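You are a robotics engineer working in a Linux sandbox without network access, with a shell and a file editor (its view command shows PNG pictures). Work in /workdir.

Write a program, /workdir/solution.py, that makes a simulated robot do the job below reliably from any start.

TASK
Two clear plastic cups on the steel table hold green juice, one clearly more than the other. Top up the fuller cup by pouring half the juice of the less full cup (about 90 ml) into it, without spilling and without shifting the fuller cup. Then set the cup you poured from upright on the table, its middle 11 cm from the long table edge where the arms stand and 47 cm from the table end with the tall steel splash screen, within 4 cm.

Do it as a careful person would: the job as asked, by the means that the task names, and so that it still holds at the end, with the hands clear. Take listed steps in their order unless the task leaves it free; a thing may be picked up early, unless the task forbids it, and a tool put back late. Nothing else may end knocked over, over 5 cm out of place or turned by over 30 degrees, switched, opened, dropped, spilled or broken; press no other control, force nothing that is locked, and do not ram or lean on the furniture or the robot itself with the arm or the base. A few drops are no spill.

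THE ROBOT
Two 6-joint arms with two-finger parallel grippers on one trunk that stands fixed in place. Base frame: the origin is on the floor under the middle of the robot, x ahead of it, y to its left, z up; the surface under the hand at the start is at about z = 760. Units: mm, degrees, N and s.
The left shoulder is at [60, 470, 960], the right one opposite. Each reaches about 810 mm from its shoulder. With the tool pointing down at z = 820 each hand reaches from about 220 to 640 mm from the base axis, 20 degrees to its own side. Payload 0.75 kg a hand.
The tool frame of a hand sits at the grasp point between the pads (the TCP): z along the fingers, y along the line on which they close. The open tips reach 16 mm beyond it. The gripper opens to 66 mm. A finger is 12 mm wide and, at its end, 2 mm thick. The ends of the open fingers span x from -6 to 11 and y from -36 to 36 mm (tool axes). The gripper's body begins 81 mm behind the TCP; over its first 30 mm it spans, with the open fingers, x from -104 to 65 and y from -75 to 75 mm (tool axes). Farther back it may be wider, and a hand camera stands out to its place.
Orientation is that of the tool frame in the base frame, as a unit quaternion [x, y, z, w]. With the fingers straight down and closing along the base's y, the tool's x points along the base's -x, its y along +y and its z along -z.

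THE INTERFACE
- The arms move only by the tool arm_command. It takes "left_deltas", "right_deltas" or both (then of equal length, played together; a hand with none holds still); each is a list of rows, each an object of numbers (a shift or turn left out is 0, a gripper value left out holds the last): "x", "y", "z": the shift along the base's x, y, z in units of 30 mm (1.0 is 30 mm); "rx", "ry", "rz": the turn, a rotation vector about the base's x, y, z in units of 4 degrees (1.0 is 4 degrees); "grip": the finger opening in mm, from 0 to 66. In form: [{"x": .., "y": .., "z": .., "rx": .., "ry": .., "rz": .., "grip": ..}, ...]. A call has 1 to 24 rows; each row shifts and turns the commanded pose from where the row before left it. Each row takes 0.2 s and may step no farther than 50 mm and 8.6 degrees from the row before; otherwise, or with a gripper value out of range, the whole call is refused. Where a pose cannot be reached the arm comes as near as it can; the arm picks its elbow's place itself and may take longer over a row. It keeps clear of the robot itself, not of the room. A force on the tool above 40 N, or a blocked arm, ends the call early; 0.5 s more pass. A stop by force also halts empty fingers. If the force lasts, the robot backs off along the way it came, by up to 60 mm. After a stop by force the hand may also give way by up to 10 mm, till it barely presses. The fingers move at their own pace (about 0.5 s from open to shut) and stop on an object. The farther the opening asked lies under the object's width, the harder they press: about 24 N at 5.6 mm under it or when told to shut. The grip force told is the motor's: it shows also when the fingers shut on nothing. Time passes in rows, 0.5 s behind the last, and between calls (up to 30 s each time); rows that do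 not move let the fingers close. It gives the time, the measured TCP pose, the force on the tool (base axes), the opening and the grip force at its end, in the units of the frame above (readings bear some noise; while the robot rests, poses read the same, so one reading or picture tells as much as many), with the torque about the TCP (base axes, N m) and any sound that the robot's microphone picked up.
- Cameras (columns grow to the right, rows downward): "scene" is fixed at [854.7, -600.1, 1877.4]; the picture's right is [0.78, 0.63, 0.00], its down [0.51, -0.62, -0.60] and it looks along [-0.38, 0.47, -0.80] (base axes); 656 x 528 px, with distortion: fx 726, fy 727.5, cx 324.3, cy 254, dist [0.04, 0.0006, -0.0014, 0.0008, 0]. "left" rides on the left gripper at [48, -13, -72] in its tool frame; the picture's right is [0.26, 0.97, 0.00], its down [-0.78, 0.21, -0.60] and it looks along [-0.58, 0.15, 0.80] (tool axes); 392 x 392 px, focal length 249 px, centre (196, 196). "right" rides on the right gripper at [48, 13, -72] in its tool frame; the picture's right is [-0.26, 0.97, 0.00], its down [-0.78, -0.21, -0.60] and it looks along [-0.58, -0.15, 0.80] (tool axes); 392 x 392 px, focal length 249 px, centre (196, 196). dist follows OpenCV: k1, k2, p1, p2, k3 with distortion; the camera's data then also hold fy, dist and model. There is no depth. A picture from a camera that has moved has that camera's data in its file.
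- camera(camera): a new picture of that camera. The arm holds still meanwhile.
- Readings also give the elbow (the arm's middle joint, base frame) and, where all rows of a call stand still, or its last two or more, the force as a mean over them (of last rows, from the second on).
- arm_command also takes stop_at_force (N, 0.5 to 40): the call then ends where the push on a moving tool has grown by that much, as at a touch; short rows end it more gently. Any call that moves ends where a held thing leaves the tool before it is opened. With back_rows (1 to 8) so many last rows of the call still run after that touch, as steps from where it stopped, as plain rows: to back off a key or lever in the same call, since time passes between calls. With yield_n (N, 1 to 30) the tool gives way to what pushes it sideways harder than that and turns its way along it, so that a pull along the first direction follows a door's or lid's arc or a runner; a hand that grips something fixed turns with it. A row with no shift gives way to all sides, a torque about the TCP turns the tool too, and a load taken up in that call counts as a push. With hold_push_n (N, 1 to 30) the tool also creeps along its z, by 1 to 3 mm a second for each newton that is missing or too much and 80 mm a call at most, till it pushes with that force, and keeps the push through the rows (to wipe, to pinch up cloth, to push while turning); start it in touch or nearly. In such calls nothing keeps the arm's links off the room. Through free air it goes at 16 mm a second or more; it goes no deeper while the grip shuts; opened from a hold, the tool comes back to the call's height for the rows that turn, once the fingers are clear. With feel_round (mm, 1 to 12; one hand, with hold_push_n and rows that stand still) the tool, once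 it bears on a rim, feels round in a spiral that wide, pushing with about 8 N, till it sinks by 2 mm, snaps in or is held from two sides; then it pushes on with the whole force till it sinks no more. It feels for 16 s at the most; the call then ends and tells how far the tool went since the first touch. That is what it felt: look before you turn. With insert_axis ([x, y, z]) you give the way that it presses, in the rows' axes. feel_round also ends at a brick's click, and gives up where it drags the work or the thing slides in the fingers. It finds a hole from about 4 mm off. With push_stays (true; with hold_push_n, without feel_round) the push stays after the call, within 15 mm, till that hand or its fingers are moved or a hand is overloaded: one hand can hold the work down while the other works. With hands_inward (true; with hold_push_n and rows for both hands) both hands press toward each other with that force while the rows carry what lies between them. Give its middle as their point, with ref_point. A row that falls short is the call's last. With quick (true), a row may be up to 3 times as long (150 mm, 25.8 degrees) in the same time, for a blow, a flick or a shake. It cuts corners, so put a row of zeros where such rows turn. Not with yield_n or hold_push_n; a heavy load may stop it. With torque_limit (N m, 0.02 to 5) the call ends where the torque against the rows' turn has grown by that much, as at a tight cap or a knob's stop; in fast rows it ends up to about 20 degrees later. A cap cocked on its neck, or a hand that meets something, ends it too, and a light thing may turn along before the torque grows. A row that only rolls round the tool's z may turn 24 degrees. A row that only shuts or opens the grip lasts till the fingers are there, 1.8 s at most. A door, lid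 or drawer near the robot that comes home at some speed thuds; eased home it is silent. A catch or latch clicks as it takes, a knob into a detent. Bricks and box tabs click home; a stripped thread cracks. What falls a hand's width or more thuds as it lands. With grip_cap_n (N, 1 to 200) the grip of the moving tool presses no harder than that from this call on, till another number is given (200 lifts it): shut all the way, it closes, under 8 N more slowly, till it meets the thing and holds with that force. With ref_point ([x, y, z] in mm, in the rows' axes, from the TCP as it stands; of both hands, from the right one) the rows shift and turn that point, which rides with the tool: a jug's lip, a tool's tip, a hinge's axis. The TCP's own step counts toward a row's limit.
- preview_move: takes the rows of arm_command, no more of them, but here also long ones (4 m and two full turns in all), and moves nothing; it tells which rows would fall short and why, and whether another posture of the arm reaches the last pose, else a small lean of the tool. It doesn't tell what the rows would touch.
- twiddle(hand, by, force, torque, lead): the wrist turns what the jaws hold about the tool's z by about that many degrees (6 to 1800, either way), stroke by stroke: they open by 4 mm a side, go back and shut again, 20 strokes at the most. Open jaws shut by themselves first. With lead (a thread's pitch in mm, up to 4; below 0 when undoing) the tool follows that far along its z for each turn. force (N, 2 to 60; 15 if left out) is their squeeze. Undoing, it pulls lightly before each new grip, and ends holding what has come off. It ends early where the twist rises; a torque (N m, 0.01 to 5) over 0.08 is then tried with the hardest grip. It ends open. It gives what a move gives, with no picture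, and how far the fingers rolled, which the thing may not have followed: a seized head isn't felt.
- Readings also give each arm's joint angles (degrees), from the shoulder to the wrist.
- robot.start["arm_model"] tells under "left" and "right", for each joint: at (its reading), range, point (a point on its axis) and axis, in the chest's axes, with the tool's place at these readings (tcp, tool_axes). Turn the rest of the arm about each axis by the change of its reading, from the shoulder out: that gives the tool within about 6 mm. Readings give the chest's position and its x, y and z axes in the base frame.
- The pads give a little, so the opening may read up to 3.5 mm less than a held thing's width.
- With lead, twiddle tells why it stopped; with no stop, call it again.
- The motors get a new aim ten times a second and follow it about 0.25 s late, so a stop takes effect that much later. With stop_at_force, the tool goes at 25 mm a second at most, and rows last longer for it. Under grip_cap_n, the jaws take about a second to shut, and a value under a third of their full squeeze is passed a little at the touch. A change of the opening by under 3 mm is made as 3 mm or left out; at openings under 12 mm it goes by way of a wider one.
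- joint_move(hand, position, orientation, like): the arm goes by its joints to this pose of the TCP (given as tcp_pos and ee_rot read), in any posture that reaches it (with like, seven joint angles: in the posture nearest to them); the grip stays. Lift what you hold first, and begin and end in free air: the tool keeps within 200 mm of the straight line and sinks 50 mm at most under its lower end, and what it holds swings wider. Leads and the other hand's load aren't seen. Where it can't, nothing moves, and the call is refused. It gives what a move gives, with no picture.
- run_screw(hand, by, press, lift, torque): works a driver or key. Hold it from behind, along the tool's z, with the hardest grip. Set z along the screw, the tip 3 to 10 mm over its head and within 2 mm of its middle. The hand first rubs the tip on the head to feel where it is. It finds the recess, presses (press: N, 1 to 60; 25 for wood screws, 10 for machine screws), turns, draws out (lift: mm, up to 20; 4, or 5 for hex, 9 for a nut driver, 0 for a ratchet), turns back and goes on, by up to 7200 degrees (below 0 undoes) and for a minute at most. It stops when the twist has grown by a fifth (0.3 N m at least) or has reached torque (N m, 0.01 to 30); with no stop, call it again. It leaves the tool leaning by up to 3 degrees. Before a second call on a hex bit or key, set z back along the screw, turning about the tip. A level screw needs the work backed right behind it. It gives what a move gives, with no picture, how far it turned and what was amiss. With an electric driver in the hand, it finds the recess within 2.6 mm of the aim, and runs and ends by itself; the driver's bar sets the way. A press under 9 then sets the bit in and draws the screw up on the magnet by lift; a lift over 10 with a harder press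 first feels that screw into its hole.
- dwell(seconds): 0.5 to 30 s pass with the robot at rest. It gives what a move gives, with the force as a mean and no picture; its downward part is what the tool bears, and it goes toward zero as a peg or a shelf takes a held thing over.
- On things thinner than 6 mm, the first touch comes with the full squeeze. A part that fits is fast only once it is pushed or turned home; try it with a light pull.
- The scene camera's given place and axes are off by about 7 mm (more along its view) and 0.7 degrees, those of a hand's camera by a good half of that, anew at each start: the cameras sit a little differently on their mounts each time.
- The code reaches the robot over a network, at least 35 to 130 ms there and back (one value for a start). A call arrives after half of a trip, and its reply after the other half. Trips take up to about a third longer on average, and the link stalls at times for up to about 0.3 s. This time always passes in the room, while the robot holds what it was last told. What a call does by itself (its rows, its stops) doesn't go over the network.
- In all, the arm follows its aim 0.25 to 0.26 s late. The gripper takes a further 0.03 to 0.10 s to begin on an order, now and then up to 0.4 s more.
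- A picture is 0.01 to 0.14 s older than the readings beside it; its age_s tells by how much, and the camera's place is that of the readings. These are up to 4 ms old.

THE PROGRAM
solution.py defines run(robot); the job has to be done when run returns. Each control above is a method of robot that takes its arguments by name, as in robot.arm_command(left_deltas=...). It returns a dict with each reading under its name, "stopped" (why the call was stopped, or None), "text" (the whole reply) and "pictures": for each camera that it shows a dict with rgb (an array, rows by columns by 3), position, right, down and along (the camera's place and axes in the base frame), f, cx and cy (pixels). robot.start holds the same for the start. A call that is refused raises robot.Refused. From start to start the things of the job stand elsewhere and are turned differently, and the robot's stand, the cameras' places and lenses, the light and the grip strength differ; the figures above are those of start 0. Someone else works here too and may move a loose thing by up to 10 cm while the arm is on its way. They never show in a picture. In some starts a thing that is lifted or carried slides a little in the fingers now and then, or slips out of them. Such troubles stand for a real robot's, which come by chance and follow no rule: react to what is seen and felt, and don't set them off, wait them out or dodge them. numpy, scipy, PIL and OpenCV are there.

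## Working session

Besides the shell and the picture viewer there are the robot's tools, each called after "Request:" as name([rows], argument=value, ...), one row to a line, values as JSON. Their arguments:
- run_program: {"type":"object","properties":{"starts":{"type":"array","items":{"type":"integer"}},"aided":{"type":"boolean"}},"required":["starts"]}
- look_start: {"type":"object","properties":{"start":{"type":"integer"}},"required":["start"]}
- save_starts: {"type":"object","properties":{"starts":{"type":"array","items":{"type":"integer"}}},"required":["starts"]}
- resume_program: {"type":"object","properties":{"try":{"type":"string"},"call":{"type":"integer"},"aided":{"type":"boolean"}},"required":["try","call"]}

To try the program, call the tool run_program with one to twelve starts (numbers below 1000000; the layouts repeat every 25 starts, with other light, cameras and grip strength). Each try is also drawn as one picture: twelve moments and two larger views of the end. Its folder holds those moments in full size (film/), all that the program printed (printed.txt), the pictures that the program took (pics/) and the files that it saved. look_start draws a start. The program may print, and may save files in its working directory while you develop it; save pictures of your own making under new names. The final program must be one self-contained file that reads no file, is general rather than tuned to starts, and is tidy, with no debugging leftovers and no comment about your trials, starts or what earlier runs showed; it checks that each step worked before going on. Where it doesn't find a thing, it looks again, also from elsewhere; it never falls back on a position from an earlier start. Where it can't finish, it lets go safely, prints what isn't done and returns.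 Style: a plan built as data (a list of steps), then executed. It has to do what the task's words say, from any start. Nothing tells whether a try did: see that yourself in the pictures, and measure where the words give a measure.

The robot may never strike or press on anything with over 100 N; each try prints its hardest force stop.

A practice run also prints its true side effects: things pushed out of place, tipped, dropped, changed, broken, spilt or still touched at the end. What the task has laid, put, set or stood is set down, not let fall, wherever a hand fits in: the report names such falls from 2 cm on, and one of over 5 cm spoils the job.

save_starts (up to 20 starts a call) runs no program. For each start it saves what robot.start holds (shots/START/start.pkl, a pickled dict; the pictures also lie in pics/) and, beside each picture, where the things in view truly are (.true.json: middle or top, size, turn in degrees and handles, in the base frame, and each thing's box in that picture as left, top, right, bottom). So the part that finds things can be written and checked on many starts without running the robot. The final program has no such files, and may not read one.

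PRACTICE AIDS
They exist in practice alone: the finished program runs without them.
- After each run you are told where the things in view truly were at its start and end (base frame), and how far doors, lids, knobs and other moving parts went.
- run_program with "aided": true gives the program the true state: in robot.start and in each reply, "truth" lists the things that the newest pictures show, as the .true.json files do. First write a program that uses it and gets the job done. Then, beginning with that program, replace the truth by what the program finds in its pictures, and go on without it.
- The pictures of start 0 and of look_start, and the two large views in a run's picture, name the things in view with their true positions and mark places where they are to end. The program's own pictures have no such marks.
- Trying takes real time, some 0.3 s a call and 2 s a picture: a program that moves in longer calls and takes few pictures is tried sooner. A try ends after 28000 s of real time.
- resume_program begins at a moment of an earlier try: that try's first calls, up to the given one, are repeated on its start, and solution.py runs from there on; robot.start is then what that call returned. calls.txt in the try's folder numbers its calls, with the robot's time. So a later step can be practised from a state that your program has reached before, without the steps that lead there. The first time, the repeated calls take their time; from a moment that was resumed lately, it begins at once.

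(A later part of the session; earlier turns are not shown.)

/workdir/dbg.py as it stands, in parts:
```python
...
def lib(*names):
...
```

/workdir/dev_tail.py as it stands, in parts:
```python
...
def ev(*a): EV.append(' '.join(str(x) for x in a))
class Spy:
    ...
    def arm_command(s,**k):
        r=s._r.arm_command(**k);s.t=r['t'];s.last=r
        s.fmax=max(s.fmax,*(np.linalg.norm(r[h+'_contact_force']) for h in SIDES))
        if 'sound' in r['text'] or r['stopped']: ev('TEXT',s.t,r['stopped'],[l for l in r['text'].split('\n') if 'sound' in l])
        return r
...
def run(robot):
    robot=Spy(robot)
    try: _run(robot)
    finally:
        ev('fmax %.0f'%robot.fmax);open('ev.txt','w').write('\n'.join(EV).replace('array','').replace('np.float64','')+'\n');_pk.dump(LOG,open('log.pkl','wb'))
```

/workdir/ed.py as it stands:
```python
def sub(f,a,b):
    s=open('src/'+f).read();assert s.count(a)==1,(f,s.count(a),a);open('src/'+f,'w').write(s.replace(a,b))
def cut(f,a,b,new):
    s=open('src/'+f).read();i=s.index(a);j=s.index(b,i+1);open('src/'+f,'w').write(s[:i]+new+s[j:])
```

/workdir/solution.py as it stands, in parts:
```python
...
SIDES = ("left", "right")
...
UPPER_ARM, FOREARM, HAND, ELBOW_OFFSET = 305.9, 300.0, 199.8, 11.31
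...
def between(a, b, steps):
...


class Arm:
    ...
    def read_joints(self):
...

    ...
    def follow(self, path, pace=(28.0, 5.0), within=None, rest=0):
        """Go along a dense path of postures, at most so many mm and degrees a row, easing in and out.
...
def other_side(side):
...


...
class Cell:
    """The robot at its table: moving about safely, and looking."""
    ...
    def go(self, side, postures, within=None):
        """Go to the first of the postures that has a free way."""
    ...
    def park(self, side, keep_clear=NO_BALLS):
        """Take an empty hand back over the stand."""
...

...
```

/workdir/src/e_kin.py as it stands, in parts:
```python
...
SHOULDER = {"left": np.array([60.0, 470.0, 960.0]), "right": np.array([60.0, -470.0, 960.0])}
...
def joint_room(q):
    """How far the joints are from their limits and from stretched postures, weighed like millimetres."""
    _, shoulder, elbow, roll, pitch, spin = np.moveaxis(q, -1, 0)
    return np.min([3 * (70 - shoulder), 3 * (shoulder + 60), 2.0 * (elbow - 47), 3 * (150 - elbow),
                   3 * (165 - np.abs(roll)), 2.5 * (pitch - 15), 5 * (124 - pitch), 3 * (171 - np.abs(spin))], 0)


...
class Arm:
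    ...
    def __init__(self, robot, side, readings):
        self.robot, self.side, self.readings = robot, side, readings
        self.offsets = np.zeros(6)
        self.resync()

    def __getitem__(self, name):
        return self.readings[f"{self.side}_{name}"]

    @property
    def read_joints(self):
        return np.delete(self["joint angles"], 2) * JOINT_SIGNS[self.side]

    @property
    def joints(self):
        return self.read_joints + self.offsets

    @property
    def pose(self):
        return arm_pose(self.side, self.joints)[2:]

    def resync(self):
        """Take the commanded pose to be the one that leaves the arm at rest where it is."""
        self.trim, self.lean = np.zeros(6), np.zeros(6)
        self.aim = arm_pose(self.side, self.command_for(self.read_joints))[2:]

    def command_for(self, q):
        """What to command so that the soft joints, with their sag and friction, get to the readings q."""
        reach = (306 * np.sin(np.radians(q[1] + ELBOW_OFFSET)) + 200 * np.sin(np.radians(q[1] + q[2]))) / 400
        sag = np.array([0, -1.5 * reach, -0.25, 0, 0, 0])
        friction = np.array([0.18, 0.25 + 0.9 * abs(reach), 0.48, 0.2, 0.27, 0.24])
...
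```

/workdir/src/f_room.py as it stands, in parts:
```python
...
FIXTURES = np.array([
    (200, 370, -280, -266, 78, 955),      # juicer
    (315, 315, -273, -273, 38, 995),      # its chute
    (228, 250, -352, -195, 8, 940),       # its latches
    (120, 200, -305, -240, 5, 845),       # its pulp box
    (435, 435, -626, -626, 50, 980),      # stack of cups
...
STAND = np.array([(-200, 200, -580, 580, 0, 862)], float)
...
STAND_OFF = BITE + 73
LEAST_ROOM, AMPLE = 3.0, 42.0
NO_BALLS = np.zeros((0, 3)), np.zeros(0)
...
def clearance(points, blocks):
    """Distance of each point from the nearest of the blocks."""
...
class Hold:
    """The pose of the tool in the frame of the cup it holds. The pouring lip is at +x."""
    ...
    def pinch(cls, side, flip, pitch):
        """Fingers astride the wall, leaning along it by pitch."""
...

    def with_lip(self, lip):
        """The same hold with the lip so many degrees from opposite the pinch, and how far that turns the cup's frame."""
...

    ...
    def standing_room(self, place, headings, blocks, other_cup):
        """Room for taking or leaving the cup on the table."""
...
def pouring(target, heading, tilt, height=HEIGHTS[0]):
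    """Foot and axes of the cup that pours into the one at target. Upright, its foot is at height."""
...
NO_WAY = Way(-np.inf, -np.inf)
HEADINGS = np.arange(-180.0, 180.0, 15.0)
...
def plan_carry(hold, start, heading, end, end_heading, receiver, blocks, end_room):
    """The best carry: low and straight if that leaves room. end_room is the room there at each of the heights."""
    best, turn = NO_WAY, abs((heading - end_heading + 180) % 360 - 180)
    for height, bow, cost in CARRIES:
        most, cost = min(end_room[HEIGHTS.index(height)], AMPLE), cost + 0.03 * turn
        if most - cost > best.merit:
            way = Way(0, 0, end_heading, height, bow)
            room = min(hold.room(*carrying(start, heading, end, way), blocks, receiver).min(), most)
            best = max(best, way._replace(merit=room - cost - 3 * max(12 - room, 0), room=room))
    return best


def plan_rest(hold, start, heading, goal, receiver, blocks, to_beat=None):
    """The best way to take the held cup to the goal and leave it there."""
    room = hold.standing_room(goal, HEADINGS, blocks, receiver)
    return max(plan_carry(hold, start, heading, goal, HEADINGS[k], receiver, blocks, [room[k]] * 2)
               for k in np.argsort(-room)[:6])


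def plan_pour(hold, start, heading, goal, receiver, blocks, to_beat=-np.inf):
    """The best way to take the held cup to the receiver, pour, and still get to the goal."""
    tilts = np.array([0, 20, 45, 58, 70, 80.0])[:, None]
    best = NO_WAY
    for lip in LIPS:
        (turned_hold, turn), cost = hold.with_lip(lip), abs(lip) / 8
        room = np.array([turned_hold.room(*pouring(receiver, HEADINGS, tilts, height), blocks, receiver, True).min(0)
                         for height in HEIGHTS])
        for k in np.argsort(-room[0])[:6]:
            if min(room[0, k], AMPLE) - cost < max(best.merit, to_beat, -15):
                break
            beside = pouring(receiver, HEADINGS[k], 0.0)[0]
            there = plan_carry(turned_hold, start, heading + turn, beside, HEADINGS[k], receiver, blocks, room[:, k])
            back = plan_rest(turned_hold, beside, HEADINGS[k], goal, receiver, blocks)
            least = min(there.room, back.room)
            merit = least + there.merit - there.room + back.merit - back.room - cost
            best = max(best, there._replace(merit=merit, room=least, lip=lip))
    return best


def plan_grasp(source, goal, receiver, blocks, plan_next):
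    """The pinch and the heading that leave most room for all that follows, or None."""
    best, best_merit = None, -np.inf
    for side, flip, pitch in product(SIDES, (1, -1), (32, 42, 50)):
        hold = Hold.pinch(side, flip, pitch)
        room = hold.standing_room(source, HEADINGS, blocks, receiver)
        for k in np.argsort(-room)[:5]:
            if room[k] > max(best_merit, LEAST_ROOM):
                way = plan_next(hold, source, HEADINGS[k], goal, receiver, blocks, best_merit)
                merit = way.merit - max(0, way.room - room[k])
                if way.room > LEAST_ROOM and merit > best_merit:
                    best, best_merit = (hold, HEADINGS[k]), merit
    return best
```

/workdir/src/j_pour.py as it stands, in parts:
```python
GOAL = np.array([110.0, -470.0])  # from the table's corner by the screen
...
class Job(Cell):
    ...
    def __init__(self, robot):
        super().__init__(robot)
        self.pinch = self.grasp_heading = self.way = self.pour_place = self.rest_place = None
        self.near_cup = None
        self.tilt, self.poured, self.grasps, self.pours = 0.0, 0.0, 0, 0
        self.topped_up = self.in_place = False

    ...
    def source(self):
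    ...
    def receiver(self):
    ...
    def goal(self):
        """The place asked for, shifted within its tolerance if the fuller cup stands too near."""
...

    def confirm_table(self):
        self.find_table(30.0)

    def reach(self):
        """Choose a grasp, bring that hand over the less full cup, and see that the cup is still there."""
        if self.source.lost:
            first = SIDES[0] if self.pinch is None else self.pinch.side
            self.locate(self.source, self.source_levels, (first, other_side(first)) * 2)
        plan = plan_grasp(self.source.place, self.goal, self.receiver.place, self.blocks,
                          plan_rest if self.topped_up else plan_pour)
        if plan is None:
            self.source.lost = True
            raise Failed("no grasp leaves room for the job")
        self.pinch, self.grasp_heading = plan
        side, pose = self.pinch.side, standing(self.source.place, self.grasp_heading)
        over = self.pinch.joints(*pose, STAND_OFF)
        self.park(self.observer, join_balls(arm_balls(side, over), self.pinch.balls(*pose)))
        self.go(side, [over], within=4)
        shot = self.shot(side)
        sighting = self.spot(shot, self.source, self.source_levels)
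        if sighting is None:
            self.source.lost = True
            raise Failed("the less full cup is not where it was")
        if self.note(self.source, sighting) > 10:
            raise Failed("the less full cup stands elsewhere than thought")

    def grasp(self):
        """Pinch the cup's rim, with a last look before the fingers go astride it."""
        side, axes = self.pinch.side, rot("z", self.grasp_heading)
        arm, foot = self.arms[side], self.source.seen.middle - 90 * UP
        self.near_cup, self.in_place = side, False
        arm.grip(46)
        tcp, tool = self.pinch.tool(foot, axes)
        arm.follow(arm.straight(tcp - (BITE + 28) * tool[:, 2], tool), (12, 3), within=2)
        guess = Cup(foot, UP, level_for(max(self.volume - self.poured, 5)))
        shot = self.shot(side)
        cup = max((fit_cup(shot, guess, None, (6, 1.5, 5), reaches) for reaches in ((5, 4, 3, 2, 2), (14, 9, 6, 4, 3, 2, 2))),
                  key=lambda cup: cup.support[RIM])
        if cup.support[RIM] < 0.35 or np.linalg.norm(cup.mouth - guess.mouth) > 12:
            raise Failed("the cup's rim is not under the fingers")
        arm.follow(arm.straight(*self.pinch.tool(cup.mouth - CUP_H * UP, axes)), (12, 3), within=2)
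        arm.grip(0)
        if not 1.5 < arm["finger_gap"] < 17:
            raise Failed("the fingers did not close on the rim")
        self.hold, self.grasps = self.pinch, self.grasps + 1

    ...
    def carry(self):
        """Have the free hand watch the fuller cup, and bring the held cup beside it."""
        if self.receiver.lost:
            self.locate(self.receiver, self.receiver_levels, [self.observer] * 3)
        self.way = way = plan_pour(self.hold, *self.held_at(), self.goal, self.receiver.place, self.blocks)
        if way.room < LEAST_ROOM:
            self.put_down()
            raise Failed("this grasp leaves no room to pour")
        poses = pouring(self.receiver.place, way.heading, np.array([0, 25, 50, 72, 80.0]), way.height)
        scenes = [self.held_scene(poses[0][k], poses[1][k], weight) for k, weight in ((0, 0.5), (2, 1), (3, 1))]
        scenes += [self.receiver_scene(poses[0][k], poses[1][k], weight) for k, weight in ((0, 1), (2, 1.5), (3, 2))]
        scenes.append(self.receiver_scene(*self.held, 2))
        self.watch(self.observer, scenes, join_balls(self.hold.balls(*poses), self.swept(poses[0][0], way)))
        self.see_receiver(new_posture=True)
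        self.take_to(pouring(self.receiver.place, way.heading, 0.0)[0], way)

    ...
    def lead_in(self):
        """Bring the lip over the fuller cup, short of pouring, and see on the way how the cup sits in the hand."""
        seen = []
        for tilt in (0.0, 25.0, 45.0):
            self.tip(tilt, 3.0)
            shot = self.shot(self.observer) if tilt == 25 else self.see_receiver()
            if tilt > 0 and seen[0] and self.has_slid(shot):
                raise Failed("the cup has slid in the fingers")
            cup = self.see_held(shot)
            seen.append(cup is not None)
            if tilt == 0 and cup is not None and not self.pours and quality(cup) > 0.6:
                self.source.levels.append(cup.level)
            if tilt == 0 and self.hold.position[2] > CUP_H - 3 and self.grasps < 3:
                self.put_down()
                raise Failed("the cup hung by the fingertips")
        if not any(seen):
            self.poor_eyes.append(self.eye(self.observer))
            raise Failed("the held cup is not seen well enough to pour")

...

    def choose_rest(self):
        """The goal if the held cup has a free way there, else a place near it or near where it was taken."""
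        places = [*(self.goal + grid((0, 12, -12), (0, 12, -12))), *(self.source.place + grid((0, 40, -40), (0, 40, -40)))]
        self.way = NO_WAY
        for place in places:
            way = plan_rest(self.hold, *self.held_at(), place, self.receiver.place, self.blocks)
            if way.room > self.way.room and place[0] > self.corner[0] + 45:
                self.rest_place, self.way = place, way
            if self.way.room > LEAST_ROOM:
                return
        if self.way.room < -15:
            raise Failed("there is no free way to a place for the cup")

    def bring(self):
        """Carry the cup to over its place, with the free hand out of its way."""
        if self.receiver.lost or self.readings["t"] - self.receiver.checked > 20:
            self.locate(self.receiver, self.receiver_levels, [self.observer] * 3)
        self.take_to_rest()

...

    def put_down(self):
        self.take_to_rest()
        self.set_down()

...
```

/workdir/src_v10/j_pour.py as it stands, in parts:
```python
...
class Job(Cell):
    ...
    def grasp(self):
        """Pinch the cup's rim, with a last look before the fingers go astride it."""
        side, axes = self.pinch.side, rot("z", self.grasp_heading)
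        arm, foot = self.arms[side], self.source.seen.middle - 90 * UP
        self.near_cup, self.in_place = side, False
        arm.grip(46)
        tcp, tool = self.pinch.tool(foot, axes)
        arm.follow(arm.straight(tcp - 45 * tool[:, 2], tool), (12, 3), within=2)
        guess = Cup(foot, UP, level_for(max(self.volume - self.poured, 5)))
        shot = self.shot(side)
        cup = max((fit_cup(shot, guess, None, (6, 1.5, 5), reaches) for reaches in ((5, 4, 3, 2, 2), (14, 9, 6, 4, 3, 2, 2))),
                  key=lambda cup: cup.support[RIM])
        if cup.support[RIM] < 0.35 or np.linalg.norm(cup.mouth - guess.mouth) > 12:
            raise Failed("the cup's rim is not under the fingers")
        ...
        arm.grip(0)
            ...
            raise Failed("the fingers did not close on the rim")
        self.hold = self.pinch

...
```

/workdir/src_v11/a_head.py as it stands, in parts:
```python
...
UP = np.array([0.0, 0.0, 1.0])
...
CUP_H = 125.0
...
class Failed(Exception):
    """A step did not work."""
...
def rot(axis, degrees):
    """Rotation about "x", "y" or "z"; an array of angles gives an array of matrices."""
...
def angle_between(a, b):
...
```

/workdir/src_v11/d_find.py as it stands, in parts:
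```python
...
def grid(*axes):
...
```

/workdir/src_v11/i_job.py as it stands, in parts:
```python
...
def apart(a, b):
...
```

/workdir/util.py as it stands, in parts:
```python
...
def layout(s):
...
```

```bash
cd /workdir && cat > exp_tail.py <<'E'

def run(robot):
    c=Cell(robot)
    for side in SIDES:
        c.park(other_side(side));arm=c.arms[side];sg=-1 if side=='left' else 1
        def q(el,rise=20):
            bend=el-ELBOW_OFFSET;sh=90-rise-bend/2-ELBOW_OFFSET
            return np.array([45*sg,sh,el,0,140-sh-el,0.])
        c.go(side,[q(80)]);out=[]
        try:
            for el in (72,64,58,54,50,46,42):
                F=[]
                for e,pace in ((el-2,(14,4)),(el+2,(14,4)),(el-1,(8,2)),(el+5,(28,5)),(el-2,(28,5))):
                    arm.follow(between(arm.joints,q(e),5),pace);F.append(np.linalg.norm(arm['contact_force']))
                out.append('%d:%.0f'%(el,max(F)))
        except Failed: out.append('STOP at %.0f'%arm.read_joints[2])
        print(side,*out)
        try: c.park(side)
        except Failed: c.park(side)
E
cat src/*.py exp_tail.py > solution.py
```

```text
(no output)
```

Request:
run_program(starts=[319,420,310,207,411,402], aided=true)

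```text
start 319: the program ran to its end; ended at 91 s after 75 calls; force stops 0; side effects: none; picture: runs/013_start319/film.png
truly, at the start (base frame, mm): plastic cup middle [480.0, 100.0, 823.0], turned 163.0 degrees; plastic cup middle [469.0, -99.0, 823.0], turned -70.0 degrees; steel table top [560.0, 0.0, 760.0], turned -90.0 degrees; juicer lid middle [512.0, 267.0, 947.0], turned -90.0 degrees; right juicer latch middle [489.0, 183.0, 890.0], turned to 0.0 degrees (shut 0.0, open 28.0); juicer strainer middle [540.0, 261.0, 889.0], turned -90.0 degrees; pulp lump middle [408.0, 250.0, 795.0], turned 160.0 degrees; left juicer latch middle [489.0, 351.0, 890.0], turned to 0.0 degrees (shut 0.0, open 28.0); pulp box middle [407.0, 267.0, 805.0], turned -90.0 degrees; juicer middle [534.0, 267.0, 835.0], turned -90.0 degrees; wiping cloth middle [382.0, -298.0, 777.0], its own corners [[401.0, -363.0, 761.0], [460.0, -290.0, 763.0], [374.0, -202.0, 761.0], [334.0, -320.0, 761.0]], 23% lying open; yellow power lead middle [445.0, 530.0, 1003.0]; plastic cup middle [541.0, 404.0, 823.0], turned 110.0 degrees; juicer speed dial middle [633.0, 323.0, 830.0], turned to 0.0 degrees (shut 0.0, open 90.0)
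truly, at the end (base frame, mm): plastic cup middle [480.0, 100.0, 823.0], turned 163.0 degrees; plastic cup middle [469.0, -99.0, 823.0], turned -70.0 degrees; steel table top [560.0, 0.0, 760.0], turned -90.0 degrees; juicer lid middle [512.0, 267.0, 947.0], turned -90.0 degrees; right juicer latch middle [489.0, 183.0, 890.0], turned to 0.0 degrees (shut 0.0, open 28.0); pulp lump middle [408.0, 250.0, 795.0], turned 160.0 degrees; left juicer latch middle [489.0, 351.0, 890.0], turned to 0.0 degrees (shut 0.0, open 28.0); pulp box middle [407.0, 267.0, 805.0], turned -90.0 degrees; wiping cloth middle [382.0, -298.0, 777.0], its own corners [[401.0, -363.0, 761.0], [460.0, -290.0, 763.0], [374.0, -202.0, 761.0], [334.0, -320.0, 761.0]], 23% lying open; yellow power lead middle [445.0, 530.0, 1003.0]; juicer strainer middle [540.0, 261.0, 889.0], turned -90.0 degrees; juicer middle [534.0, 267.0, 835.0], turned -90.0 degrees; film roll middle [406.0, -612.0, 1152.0], turned to -0.0 degrees (shut 0.0, open 360.0); cup sealer middle [402.0, -608.0, 970.0], turned -90.0 degrees; plastic cup middle [541.0, 404.0, 823.0], turned 110.0 degrees; measuring jug middle [584.0, -363.0, 875.0], turned 69.0 degrees
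truly, parts that move: right juicer latch turns from 0 (shut) to 28 (open) degrees: 0 at the start, 0 to 0 on the way, 0 at the end; left juicer latch turns from 0 (shut) to 28 (open) degrees: 0 at the start, 0 to 0 on the way, 0 at the end; juicer speed dial turns from 0 (shut) to 90 (open) degrees: 0 at the start, 0 to 0 on the way, 0 at the end; film roll turns from 0 (shut) to 360 (open) degrees: -0 at the start, -0 to -0 on the way, -0 at the end
left 72:24 64:26 58:28 54:30 50:31 46:34 42:35
right 72:23 64:27 58:28 54:30 50:32 46:33 42:35

start 420: the program ran to its end; ended at 93 s after 75 calls; force stops 0; side effects: none; picture: runs/013_start420/film.png
truly, at the start (base frame, mm): plastic cup middle [316.0, 108.0, 823.0], turned 24.0 degrees; plastic cup middle [403.0, -52.0, 823.0], turned 14.0 degrees; steel table top [560.0, 50.0, 760.0], turned -90.0 degrees; right juicer latch middle [489.0, 233.0, 890.0], turned to 0.0 degrees (shut 0.0, open 28.0); juicer lid middle [512.0, 317.0, 947.0], turned -90.0 degrees; juicer strainer middle [540.0, 311.0, 889.0], turned -90.0 degrees; left juicer latch middle [489.0, 401.0, 890.0], turned to 0.0 degrees (shut 0.0, open 28.0); pulp box middle [406.0, 317.0, 805.0], turned -90.0 degrees; wiping cloth middle [382.0, -248.0, 777.0], its own corners [[401.0, -313.0, 761.0], [460.0, -240.0, 763.0], [374.0, -152.0, 761.0], [334.0, -270.0, 761.0]], 23% lying open; juicer middle [534.0, 317.0, 835.0], turned -90.0 degrees; yellow power lead middle [445.0, 580.0, 1003.0]
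truly, at the end (base frame, mm): plastic cup middle [316.0, 108.0, 823.0], turned 24.0 degrees; plastic cup middle [403.0, -52.0, 823.0], turned 14.0 degrees; steel table top [560.0, 50.0, 760.0], turned -90.0 degrees; juicer lid middle [512.0, 317.0, 947.0], turned -90.0 degrees; right juicer latch middle [489.0, 233.0, 890.0], turned to 0.0 degrees (shut 0.0, open 28.0); wiping cloth middle [382.0, -248.0, 777.0], its own corners [[401.0, -313.0, 761.0], [460.0, -240.0, 763.0], [374.0, -152.0, 761.0], [334.0, -270.0, 761.0]], 23% lying open; pulp box middle [406.0, 317.0, 805.0], turned -90.0 degrees; left juicer latch middle [489.0, 401.0, 890.0], turned to 0.0 degrees (shut 0.0, open 28.0); film roll middle [406.0, -562.0, 1152.0], turned to -0.0 degrees (shut 0.0, open 360.0); juicer strainer middle [540.0, 311.0, 889.0], turned -90.0 degrees; cup sealer middle [402.0, -557.0, 970.0], turned -90.0 degrees; yellow power lead middle [445.0, 580.0, 1003.0]; juicer middle [534.0, 317.0, 835.0], turned -90.0 degrees; measuring jug middle [585.0, -313.0, 875.0], turned 69.0 degrees; sealer drawer middle [366.0, -562.0, 822.0], slid to 0.0 (shut 0.0, open 125.0)
truly, parts that move: right juicer latch turns from 0 (shut) to 28 (open) degrees: 0 at the start, 0 to 0 on the way, 0 at the end; left juicer latch turns from 0 (shut) to 28 (open) degrees: 0 at the start, 0 to 0 on the way, 0 at the end; film roll turns from 0 (shut) to 360 (open) degrees: -0 at the start, -0 to -0 on the way, -0 at the end; sealer drawer slides from 0 (shut) to 125 (open) mm: 0 at the start, 0 to 0 on the way, 0 at the end
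left 72:26 64:29 58:31 54:32 50:34 46:36 42:37
right 72:25 64:26 58:30 54:31 50:32 46:36 42:36

start 310: the program ran to its end; ended at 93 s after 75 calls; force stops 0; side effects: none; picture: runs/013_start310/film.png
truly, at the start (base frame, mm): plastic cup middle [408.0, 51.0, 823.0], turned -139.0 degrees; plastic cup middle [477.0, -117.0, 823.0], turned -107.0 degrees; steel table top [560.0, 0.0, 760.0], turned -90.0 degrees; right juicer latch middle [489.0, 183.0, 890.0], turned to 0.0 degrees (shut 0.0, open 28.0); juicer lid middle [512.0, 267.0, 947.0], turned -90.0 degrees; pulp lump middle [408.0, 250.0, 795.0], turned 160.0 degrees; pulp box middle [407.0, 267.0, 805.0], turned -90.0 degrees; pulp lump middle [405.0, 271.0, 792.0], turned 99.0 degrees; juicer strainer middle [540.0, 261.0, 889.0], turned -90.0 degrees; left juicer latch middle [489.0, 351.0, 890.0], turned to 0.0 degrees (shut 0.0, open 28.0); juicer middle [534.0, 267.0, 835.0], turned -90.0 degrees; wiping cloth middle [382.0, -298.0, 777.0], its own corners [[401.0, -363.0, 761.0], [460.0, -290.0, 763.0], [374.0, -202.0, 761.0], [334.0, -320.0, 761.0]], 23% lying open; yellow power lead middle [445.0, 530.0, 1003.0]
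truly, at the end (base frame, mm): plastic cup middle [408.0, 51.0, 823.0], turned -139.0 degrees; plastic cup middle [477.0, -117.0, 823.0], turned -107.0 degrees; steel table top [560.0, 0.0, 760.0], turned -90.0 degrees; juicer lid middle [512.0, 267.0, 947.0], turned -90.0 degrees; right juicer latch middle [489.0, 183.0, 890.0], turned to 0.0 degrees (shut 0.0, open 28.0); pulp lump middle [408.0, 250.0, 795.0], turned 160.0 degrees; left juicer latch middle [489.0, 351.0, 890.0], turned to 0.0 degrees (shut 0.0, open 28.0); pulp lump middle [405.0, 271.0, 792.0], turned 99.0 degrees; pulp box middle [407.0, 267.0, 805.0], turned -90.0 degrees; wiping cloth middle [382.0, -298.0, 777.0], its own corners [[401.0, -363.0, 761.0], [460.0, -290.0, 763.0], [374.0, -202.0, 761.0], [334.0, -320.0, 761.0]], 23% lying open; yellow power lead middle [445.0, 530.0, 1003.0]; juicer strainer middle [540.0, 261.0, 889.0], turned -90.0 degrees; juicer middle [534.0, 267.0, 835.0], turned -90.0 degrees; film roll middle [406.0, -612.0, 1152.0], turned to -0.0 degrees (shut 0.0, open 360.0); measuring jug middle [584.0, -363.0, 875.0], turned 69.0 degrees; cup sealer middle [402.0, -608.0, 970.0], turned -90.0 degrees
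truly, parts that move: right juicer latch turns from 0 (shut) to 28 (open) degrees: 0 at the start, 0 to 0 on the way, 0 at the end; left juicer latch turns from 0 (shut) to 28 (open) degrees: 0 at the start, 0 to 0 on the way, 0 at the end; film roll turns from 0 (shut) to 360 (open) degrees: -0 at the start, -0 to -0 on the way, -0 at the end
left 72:26 64:29 58:31 54:33 50:35 46:38 42:39
right 72:24 64:27 58:29 54:31 50:33 46:34 42:36

start 207: the program ran to its end; ended at 89 s after 75 calls; force stops 0; side effects: none; picture: runs/013_start207/film.png
truly, at the start (base frame, mm): plastic cup middle [508.0, 54.0, 823.0], turned -131.0 degrees; plastic cup middle [440.0, -129.0, 823.0], turned 125.0 degrees; steel table top [560.0, 0.0, 760.0], turned -90.0 degrees; right juicer latch middle [489.0, 183.0, 890.0], turned to 0.0 degrees (shut 0.0, open 28.0); juicer lid middle [512.0, 267.0, 947.0], turned -90.0 degrees; pulp lump middle [408.0, 250.0, 795.0], turned 160.0 degrees; pulp box middle [407.0, 267.0, 805.0], turned -90.0 degrees; pulp lump middle [405.0, 271.0, 792.0], turned 99.0 degrees; juicer strainer middle [540.0, 261.0, 889.0], turned -90.0 degrees; wiping cloth middle [382.0, -298.0, 777.0], its own corners [[401.0, -363.0, 761.0], [460.0, -290.0, 763.0], [374.0, -202.0, 761.0], [334.0, -320.0, 761.0]], 23% lying open; juicer middle [534.0, 267.0, 835.0], turned -90.0 degrees
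truly, at the end (base frame, mm): plastic cup middle [508.0, 54.0, 823.0], turned -131.0 degrees; plastic cup middle [440.0, -129.0, 823.0], turned 125.0 degrees; steel table top [560.0, 0.0, 760.0], turned -90.0 degrees; juicer lid middle [512.0, 267.0, 947.0], turned -90.0 degrees; right juicer latch middle [489.0, 183.0, 890.0], turned to 0.0 degrees (shut 0.0, open 28.0); pulp lump middle [408.0, 250.0, 795.0], turned 160.0 degrees; pulp lump middle [405.0, 271.0, 792.0], turned 99.0 degrees; pulp box middle [407.0, 267.0, 805.0], turned -90.0 degrees; wiping cloth middle [382.0, -298.0, 777.0], its own corners [[401.0, -363.0, 761.0], [460.0, -290.0, 763.0], [374.0, -202.0, 761.0], [334.0, -320.0, 761.0]], 23% lying open; juicer strainer middle [540.0, 261.0, 889.0], turned -90.0 degrees; juicer middle [534.0, 267.0, 835.0], turned -90.0 degrees; film roll middle [406.0, -612.0, 1152.0], turned to -0.0 degrees (shut 0.0, open 360.0); cup sealer middle [402.0, -608.0, 970.0], turned -90.0 degrees; measuring jug middle [584.0, -363.0, 875.0], turned 69.0 degrees
truly, parts that move: right juicer latch turns from 0 (shut) to 28 (open) degrees: 0 at the start, 0 to 0 on the way, 0 at the end; film roll turns from 0 (shut) to 360 (open) degrees: -0 at the start, -0 to -0 on the way, -0 at the end
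left 72:25 64:28 58:30 54:32 50:33 46:36 42:37
right 72:25 64:28 58:30 54:33 50:33 46:35 42:37

start 411: the program ran to its end; ended at 93 s after 75 calls; force stops 0; side effects: none; picture: runs/013_start411/film.png
truly, at the start (base frame, mm): plastic cup middle [465.0, 32.0, 823.0], turned 56.0 degrees; plastic cup middle [501.0, -115.0, 823.0], turned 42.0 degrees; steel table top [660.0, 0.0, 760.0], turned -90.0 degrees; right juicer latch middle [589.0, 183.0, 890.0], turned to 0.0 degrees (shut 0.0, open 28.0); juicer lid middle [612.0, 267.0, 947.0], turned -90.0 degrees; pulp lump middle [508.0, 251.0, 795.0], turned 160.0 degrees; pulp lump middle [505.0, 271.0, 792.0], turned 99.0 degrees; pulp box middle [506.0, 267.0, 805.0], turned -90.0 degrees; pulp lump middle [509.0, 250.0, 779.0], turned -39.0 degrees; pulp lump middle [537.0, 283.0, 782.0], turned 10.0 degrees; left juicer latch middle [589.0, 351.0, 890.0], turned to 0.0 degrees (shut 0.0, open 28.0); juicer strainer middle [640.0, 261.0, 889.0], turned -90.0 degrees
truly, at the end (base frame, mm): plastic cup middle [465.0, 32.0, 823.0], turned 56.0 degrees; plastic cup middle [501.0, -115.0, 823.0], turned 42.0 degrees; steel table top [660.0, 0.0, 760.0], turned -90.0 degrees; pulp lump middle [508.0, 251.0, 795.0], turned 160.0 degrees; pulp lump middle [505.0, 271.0, 792.0], turned 99.0 degrees; juicer lid middle [612.0, 267.0, 947.0], turned -90.0 degrees; pulp box middle [506.0, 267.0, 805.0], turned -90.0 degrees; wiping cloth middle [482.0, -298.0, 777.0], its own corners [[501.0, -363.0, 761.0], [560.0, -290.0, 763.0], [474.0, -202.0, 761.0], [434.0, -320.0, 761.0]], 23% lying open; right juicer latch middle [589.0, 183.0, 890.0], turned to 0.0 degrees (shut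 0.0, open 28.0); pulp lump middle [509.0, 250.0, 779.0], turned -39.0 degrees; left juicer latch middle [589.0, 351.0, 890.0], turned to 0.0 degrees (shut 0.0, open 28.0); yellow power lead middle [545.0, 530.0, 1003.0]; pulp lump middle [537.0, 283.0, 782.0], turned 10.0 degrees
truly, parts that move: right juicer latch turns from 0 (shut) to 28 (open) degrees: 0 at the start, 0 to 0 on the way, 0 at the end; left juicer latch turns from 0 (shut) to 28 (open) degrees: 0 at the start, 0 to 0 on the way, 0 at the end; tool drawer slides from 0 (shut) to 340 (open) mm: 0 at the start, 0 to 0 on the way, 0 at the end
left 72:23 64:25 58:28 54:29 50:30 46:32 42:35
right 72:25 64:27 58:30 54:31 50:33 46:37 42:37

start 402: the program ran to its end; ended at 89 s after 75 calls; force stops 0; side effects: none; picture: runs/013_start402/film.png
truly, at the start (base frame, mm): plastic cup middle [363.0, 90.0, 823.0], turned 83.0 degrees; plastic cup middle [402.0, -130.0, 823.0], turned 0.0 degrees; steel table top [560.0, 0.0, 760.0], turned -90.0 degrees; right juicer latch middle [489.0, 183.0, 890.0], turned to 0.0 degrees (shut 0.0, open 28.0); juicer lid middle [512.0, 267.0, 947.0], turned -90.0 degrees; pulp lump middle [408.0, 251.0, 795.0], turned 160.0 degrees; pulp box middle [406.0, 267.0, 805.0], turned -90.0 degrees; pulp lump middle [405.0, 271.0, 792.0], turned 99.0 degrees; juicer strainer middle [540.0, 261.0, 889.0], turned -90.0 degrees; wiping cloth middle [382.0, -298.0, 777.0], its own corners [[401.0, -363.0, 761.0], [460.0, -290.0, 763.0], [374.0, -202.0, 761.0], [334.0, -320.0, 761.0]], 23% lying open; left juicer latch middle [489.0, 351.0, 890.0], turned to 0.0 degrees (shut 0.0, open 28.0); juicer middle [534.0, 267.0, 835.0], turned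 -90.0 degrees
truly, at the end (base frame, mm): plastic cup middle [363.0, 90.0, 823.0], turned 83.0 degrees; plastic cup middle [402.0, -130.0, 823.0], turned 0.0 degrees; steel table top [560.0, 0.0, 760.0], turned -90.0 degrees; juicer lid middle [512.0, 267.0, 947.0], turned -90.0 degrees; right juicer latch middle [489.0, 183.0, 890.0], turned to 0.0 degrees (shut 0.0, open 28.0); pulp lump middle [408.0, 251.0, 795.0], turned 160.0 degrees; left juicer latch middle [489.0, 351.0, 890.0], turned to 0.0 degrees (shut 0.0, open 28.0); pulp lump middle [405.0, 271.0, 792.0], turned 99.0 degrees; pulp box middle [406.0, 267.0, 805.0], turned -90.0 degrees; wiping cloth middle [382.0, -298.0, 777.0], its own corners [[401.0, -363.0, 761.0], [460.0, -290.0, 763.0], [374.0, -202.0, 761.0], [334.0, -320.0, 761.0]], 23% lying open; yellow power lead middle [445.0, 530.0, 1003.0]; juicer strainer middle [540.0, 261.0, 889.0], turned -90.0 degrees; juicer middle [534.0, 267.0, 835.0], turned -90.0 degrees; film roll middle [406.0, -612.0, 1152.0], turned to -0.0 degrees (shut 0.0, open 360.0); cup sealer middle [402.0, -607.0, 970.0], turned -90.0 degrees; measuring jug middle [585.0, -363.0, 875.0], turned 69.0 degrees
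truly, parts that move: right juicer latch turns from 0 (shut) to 28 (open) degrees: 0 at the start, 0 to 0 on the way, 0 at the end; left juicer latch turns from 0 (shut) to 28 (open) degrees: 0 at the start, 0 to 0 on the way, 0 at the end; film roll turns from 0 (shut) to 360 (open) degrees: -0 at the start, -0 to -0 on the way, -0 at the end
left 72:24 64:25 58:28 54:30 50:31 46:34 42:35
right 72:23 64:24 58:27 54:29 50:31 46:33 42:32
```

```bash
cd /workdir && cat > e5.py <<'E'
from ed import *
f='f_room.py'
sub('e_kin.py','2.0 * (elbow - 47)','2 * (elbow - 50)')
sub('e_kin.py','''    """How far the joints are from their limits and from stretched postures, weighed like millimetres."""''','''    """How far the joints are from their limits, weighed like millimetres.

    A stretched elbow counts as a limit: there the joints' friction reads as a force that stops the arm.
    """''')
sub(f,'LEAST_ROOM, AMPLE = 3.0, 42.0','LEAST_ROOM, FAIR_ROOM, AMPLE = 3.0, 12.0, 42.0\nPOUR_TILTS = np.array([0, 20, 45, 58, 70, 80.0])')
cut(f,'def plan_rest(','def plan_pour(','''def plan_rest(hold, start, heading, goal, receiver, blocks, to_beat=-np.inf):
    """The best way to take the held cup to the goal and leave it there."""
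    room = hold.standing_room(goal, HEADINGS, blocks, receiver)
    return max((plan_carry(hold, start, heading, goal, HEADINGS[k], receiver, blocks, [room[k]] * 2)
                for k in np.argsort(-room)[:6] if room[k] > to_beat), default=NO_WAY)


''')
sub(f,'''    tilts = np.array([0, 20, 45, 58, 70, 80.0])[:, None]
    best = NO_WAY''','''    best, tilts = NO_WAY, POUR_TILTS[:, None]''')
sub(f,'3 * max(12 - room, 0)','3 * max(FAIR_ROOM - room, 0)')
sub(f,'def plan_grasp(source, goal, receiver, blocks, plan_next):','def plan_grasp(source, goal, receiver, blocks, plan_next, least_room=LEAST_ROOM):')
sub(f,'if way.room > LEAST_ROOM and merit','if way.room > least_room and merit')
f='j_pour.py'
sub(f,'''    def confirm_table(self):''','''    @property
    def stopovers(self):
        """Free places for taking the cup anew, those nearest to the arm by the fuller cup first."""
        shoulder = min(SHOULDER.values(), key=lambda shoulder: apart(shoulder, self.receiver.place))
        places = [*(self.goal + 60 * rot("z", np.arange(0, 360, 30))[:, :2, 0]), self.source.place]
        free = [place for place in places if apart(place, self.receiver.place) > 130 and place[0] > self.corner[0] + 55]
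        return sorted(free, key=lambda place: apart(place, shoulder)) + [self.source.place]

    @property
    def wanted_room(self):
        """A first grasp has to leave fair room for the pour, as a second one may do better."""
        return LEAST_ROOM if self.stops else FAIR_ROOM

    def confirm_table(self):''')
cut(f,'''        plan = plan_grasp(self.source.place''','''        side, pose = self.pinch.side''','''        self.pinch, self.grasp_heading = self.choose_grasp()
''')
sub(f,'''    def reach(self):''','''    def choose_grasp(self):
        """A grasp for all that is left to do, or else one for taking the cup to a stopover."""
        options = [(self.goal, plan_rest, LEAST_ROOM) if self.topped_up else (self.goal, plan_pour, self.wanted_room)]
        options += [(place, plan_rest, LEAST_ROOM) for place in self.stopovers if apart(place, self.source.place) > 30]
        options += [] if self.topped_up else [(self.goal, plan_pour, LEAST_ROOM)]
        for place, plan_next, least_room in options:
            plan = plan_grasp(self.source.place, place, self.receiver.place, self.blocks, plan_next, least_room)
            if plan is not None:
                return plan
        self.source.lost = True
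        raise Failed("no grasp leaves room for the job")

    def reach(self):''')
sub(f,'''        if way.room < LEAST_ROOM:
            self.put_down()
            raise Failed("this grasp leaves no room to pour")
''','''        if way.room < self.wanted_room:
            self.put_down()
            raise Failed("this grasp leaves too little room to pour")
        self.hold = self.hold.with_lip(way.lip)[0]
''')
sub(f,'''            if tilt == 0 and self.hold.position[2] > CUP_H - 3 and self.grasps < 3:
                self.put_down()
                raise Failed("the cup hung by the fingertips")
''','''            if tilt == 0 and self.hold.position[2] > CUP_H - 3 and self.stops < 3:
                self.put_down()
                raise Failed("the cup hung by the fingertips")
            poses = pouring(self.pour_place, self.way.heading, POUR_TILTS, self.way.height)
            if self.hold.room(*poses, self.blocks, self.pour_place, pouring=True).min() < LEAST_ROOM:
                raise Failed("the cup hangs so that this way leaves no room to pour")
''')
sub(f,"self.hold, self.grasps = self.pinch, self.grasps + 1","self.hold = self.pinch")
sub(f,"self.grasps, self.pours = 0.0","self.stops, self.pours = 0.0")
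cut(f,'    def choose_rest(self):','    def bring(self):','''    def choose_rest(self):
        """After the pour, the goal or a place close to it. Before, or if the held cup has no way there, a stopover."""
        near_goal = sorted(self.goal + grid((0, 11, -11), (0, 11, -11)), key=lambda place: apart(place, self.goal))
        self.way = NO_WAY
        for places, enough in ((near_goal * self.topped_up, LEAST_ROOM), (self.stopovers, -15)):
            for place in places:
                way = plan_rest(self.hold, *self.held_at(), place, self.receiver.place, self.blocks)
                if way.room > self.way.room + 2:
                    self.rest_place, self.way = place, way
                if self.way.room > 1.5 * FAIR_ROOM:
                    break
            if self.way.room > enough:
                return
        raise Failed("there is no free way to a place for the cup")

''')
sub(f,'''    def put_down(self):
''','''    def put_down(self):
        self.stops += 1
''')
E
python3 e5.py && cat > t13.py <<'E'
from dbg import *
import time,sys
from multiprocessing import Pool
G=lib();globals().update(G)
class K:
    def __init__(s,p): s.place=np.array(p,float);s.lost=False
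class J(Job):
    def __init__(s,A,B,C): s.cups=[K(A),K(B)];s.corner=np.array(C,float);s.corner_doubt=0;s.topped_up=False;s.stops=0
    def held_at(s): return s.at
def sim(a):
    s,seed=a;A,B,T=layout(s);r=np.random.default_rng(seed*100+s);C=T+[-310,540]
    if seed:
        while 1:
            a=r.uniform(0,6.3);d=r.uniform(40,100)*np.array([np.cos(a),np.sin(a)]);A2,B2=(A+d,B) if seed%2 else (A,B+d)
            if apart(A2,B2)>110 and min(A2[0],B2[0])>C[0]+40 and clearance(np.array([[*A2,800],[*B2,800]]),FIXTURES+np.r_[np.repeat(C,2),0,0]).min()>55: break
        A,B=A2,B2
    j=J(A,B,C);out=[];t=time.time()
    try:
        for n in range(5):
            j.hold,y=j.choose_grasp();j.at=j.source.place,y;o=j.hold.side[0]+'%.0f'%angle_between(j.hold.axes[:,2],-UP)
            if not j.topped_up:
                w=plan_pour(j.hold,*j.at,j.goal,B,j.blocks)
                if w.room<j.wanted_room: j.stops+=1
                else: j.hold=j.hold.with_lip(w.lip)[0];j.at=pouring(B,w.heading,0.)[0][:2],w.heading;j.topped_up=True;o+=' pour%.0f'%w.room+'H'*(w.height>50)
            j.choose_rest();j.source.place=j.rest_place;out.append(o+' rest%.0f@%.0f'%(j.way.room,apart(j.rest_place,j.goal))+'H'*(j.way.height>50))
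            if j.topped_up and apart(j.rest_place,j.goal)<22: break
        else: out.append('LOOP')
    except Failed as e: out.append('FAIL '+str(e)[:12])
    if seed and len(out)==1 and 'FAIL' not in out[0]: return ''
    return f'{s}/{seed} '+(f'{A.round()}{B.round()}{j.goal.round()} ' if seed else '')+', '.join(out)+' %.0fs'%(time.time()-t)
R=Pool(2).map(sim,[(s,int(k)) for k in sys.argv[1:] for s in range(25)],1)
print(len(R),'cases');print('\n'.join(x for x in R if x))
E
time python3 t13.py 0
```

```text
25 cases
0/0 r50 pour42 rest42@0 5s
1/0 r33 pour34 rest42@0 3s
2/0 r33 pour40 rest42@0 6s
3/0 r33 pour42 rest42@0 5s
4/0 r33 pour38 rest38@0 8s
5/0 r33 pour41 rest41@0 8s
6/0 l50 pour28 rest29@0 3s
7/0 r42 pour18 rest42@0 4s
8/0 r33 pour31 rest31@0 6s
9/0 r42 pour27 rest27@0 6s
10/0 r42 pour38 rest38@0 7s
11/0 r42 pour26 rest26@0 8s
12/0 r33 pour38 rest42@0 5s
13/0 r33 pour28 rest37@0 4s
14/0 l33 pour26 rest42@0 4s
15/0 r42 pour25 rest42@0 9s
16/0 r42 pour38 rest38@0 6s
17/0 l33 pour27 rest35@0 1s
18/0 r42 pour38 rest38@0 5s
19/0 l33 rest37@60, r33 pour36 rest36@0 9s
20/0 l33 pour24 rest27@0 4s
21/0 r42 pour26 rest34@0 4s
22/0 r42 pour27 rest27@0 3s
23/0 r42 pour20 rest20@0 6s
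24/0 l42 pour20 rest20@0 4s
real	1m7.845s
user	2m0.549s
sys	0m10.403s
```

```bash
cd /workdir && cat > e5.py <<'E'
from ed import *
f='f_room.py'
cut(f,'''    for side, flip, pitch in product(SIDES''','''    return best''','') if 0 else None
s=open('src/f_room.py').read();i=s.index('    for side, flip, pitch in product(SIDES')
s=s[:i]+'''    for (pitch, cost), side, flip in product(PITCHES, SIDES, (1, -1)):
        hold = Hold.pinch(side, flip, pitch)
        room = hold.standing_room(source, HEADINGS, blocks, receiver)
        for k in np.argsort(-room)[:5]:
            if room[k] > max(best_merit + cost, LEAST_ROOM):
                way = plan_next(hold, source, HEADINGS[k], goal, receiver, blocks, best_merit + cost)
                merit = way.merit - max(0, way.room - room[k]) - cost
                if way.room > least_room and merit > best_merit:
                    best, best_merit = (hold, HEADINGS[k]), merit
    return best
'''
s=s.replace('LIPS = ','PITCHES = ((32, 0), (42, 5), (50, 15))  # with their costs: the more the fingers lean, the poorer the pinch\nLIPS = ')
open('src/f_room.py','w').write(s)
E
python3 e5.py; time python3 t13.py 0 | tr '\n' '|'; echo; time python3 t13.py 1 2 3 4
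```

```text
25 cases|0/0 r33 pour34 rest42@0 3s|1/0 r33 pour34 rest42@0 2s|2/0 r33 pour40 rest42@0 3s|3/0 r33 pour42 rest42@0 3s|4/0 r33 pour38 rest38@0 3s|5/0 r33 pour41 rest41@0 2s|6/0 l42 pour27 rest27@0 2s|7/0 r42 pour18 rest42@0 3s|8/0 r33 pour31 rest31@0 3s|9/0 r33 pour20 rest20@0 4s|10/0 r33 pour32 rest42@0 3s|11/0 r42 pour26 rest26@0 3s|12/0 r33 pour38 rest42@0 2s|13/0 r33 pour28 rest37@0 5s|14/0 l33 pour26 rest42@0 1s|15/0 r42 pour25 rest42@0 3s|16/0 r42 pour38 rest38@0 4s|17/0 l33 pour27 rest35@0 1s|18/0 r33 pour35 rest37@0 2s|19/0 l33 rest37@60, r33 pour36 rest36@0 4s|20/0 l33 pour24 rest27@0 4s|21/0 r42 pour26 rest34@0 2s|22/0 r42 pour27 rest27@0 4s|23/0 r42 pour20 rest20@0 5s|24/0 l42 pour20 rest20@0 3s|
100 cases
19/1 [561.  79.][469. -99.][360.  70.] l33 rest31@60, r33 pour36 rest36@0 3s
6/2 [391. 170.][482. -88.][360. 120.] l33 rest38@60, r33 pour20 rest20@0 4s
16/2 [354.  42.][ 568. -169.][360.  70.] l33 rest42@60, l33 rest42@60, l33 rest42@60, l33 rest42@60, l33 rest42@60, LOOP 20s
11/3 [508.  92.][ 501. -115.][460.  70.] l33 rest42@60, r42 pour26 rest26@0 9s
real	0m38.978s
user	1m8.162s
sys	0m6.561s

real	2m11.436s
user	3m53.414s
sys	0m24.343s
```

```bash
cd /workdir && cat > t14.py <<'E'
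from dbg import *
G=lib();globals().update(G)
A,B,C=np.array([331,18.]),np.array([568,-169.]),np.array([250,540.]);bl=np.vstack([STAND,FIXTURES+np.r_[np.repeat(C,2),0,0]])
for side,flip,p in product(SIDES,(1,-1),(32,42,50)):
    h=Hold.pinch(side,flip,p);o=[]
    for lip in (0,20,-20,40,-40,60,-60):
        r=h.with_lip(lip)[0].room(*pouring(B,HEADINGS,POUR_TILTS[:,None]),bl,B,True).min(0);o.append('%d:%.0f@%d'%(lip,r.max(),HEADINGS[r.argmax()]))
    print(side,flip,p,*o,'| goal %.0f'%h.standing_room(C+GOAL,HEADINGS,bl,B).max())
E
python3 t14.py
```

```text
left 1 32 0:-77@-180 20:-77@-180 -20:-77@-180 40:-77@-180 -40:-77@-180 60:-77@-180 -60:-77@-180 | goal 60
left 1 42 0:-77@-180 20:-77@-180 -20:-77@-180 40:-77@-180 -40:-77@-180 60:-77@-180 -60:-77@-180 | goal 57
left 1 50 0:-77@-180 20:-77@-180 -20:-77@-180 40:-77@-180 -40:-77@-60 60:-77@-180 -60:-77@-165 | goal 51
left -1 32 0:-77@-180 20:-77@-180 -20:-77@-180 40:-77@-180 -40:-77@-180 60:-77@-180 -60:-77@-180 | goal 58
left -1 42 0:-77@-180 20:-77@-180 -20:-77@-180 40:-77@-180 -40:-77@-180 60:-77@-180 -60:-77@-180 | goal 57
left -1 50 0:-77@-180 20:-77@-180 -20:-77@-180 40:-77@-180 -40:-77@-180 60:-77@-180 -60:-77@-180 | goal 51
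right 1 32 0:-76@135 20:-61@150 -20:-77@-180 40:-73@150 -40:-70@120 60:-51@165 -60:-77@-180 | goal 54
right 1 42 0:-61@75 20:-61@75 -20:-57@135 40:-54@165 -40:-76@120 60:-64@165 -60:-77@-180 | goal 57
right 1 50 0:-61@75 20:-57@165 -20:-61@75 40:-55@165 -40:-75@75 60:-73@-180 -60:-77@-180 | goal 59
right -1 32 0:-17@-75 20:-6@-60 -20:-32@-75 40:-22@-45 -40:-5@-90 60:-77@-165 -60:-17@-90 | goal 55
right -1 42 0:-5@-75 20:0@-60 -20:-9@-90 40:-7@-45 -40:-14@-90 60:-63@-45 -60:-13@-105 | goal 54
right -1 50 0:-15@-75 20:1@-60 -20:-10@-90 40:4@-60 -40:-11@-90 60:-22@-45 -60:-24@-90 | goal 58
```

```bash
cd /workdir && python3 - <<'E'
s=open('dev_tail.py').read()
s=s.replace("        if 'sound' in r['text']","        s.el=min(getattr(s,'el',99),*(abs(r[h+'_joint angles'][3]) for h in SIDES))\n        if 'sound' in r['text']")
s=s.replace("ev('fmax %.0f'%robot.fmax)","ev('fmax %.0f el %.0f'%(robot.fmax,robot.el))")
open('dev_tail.py','w').write(s)
E
cat src/*.py dev_tail.py > solution.py; python3 -c "import solution"
```

```text
(no output)
```

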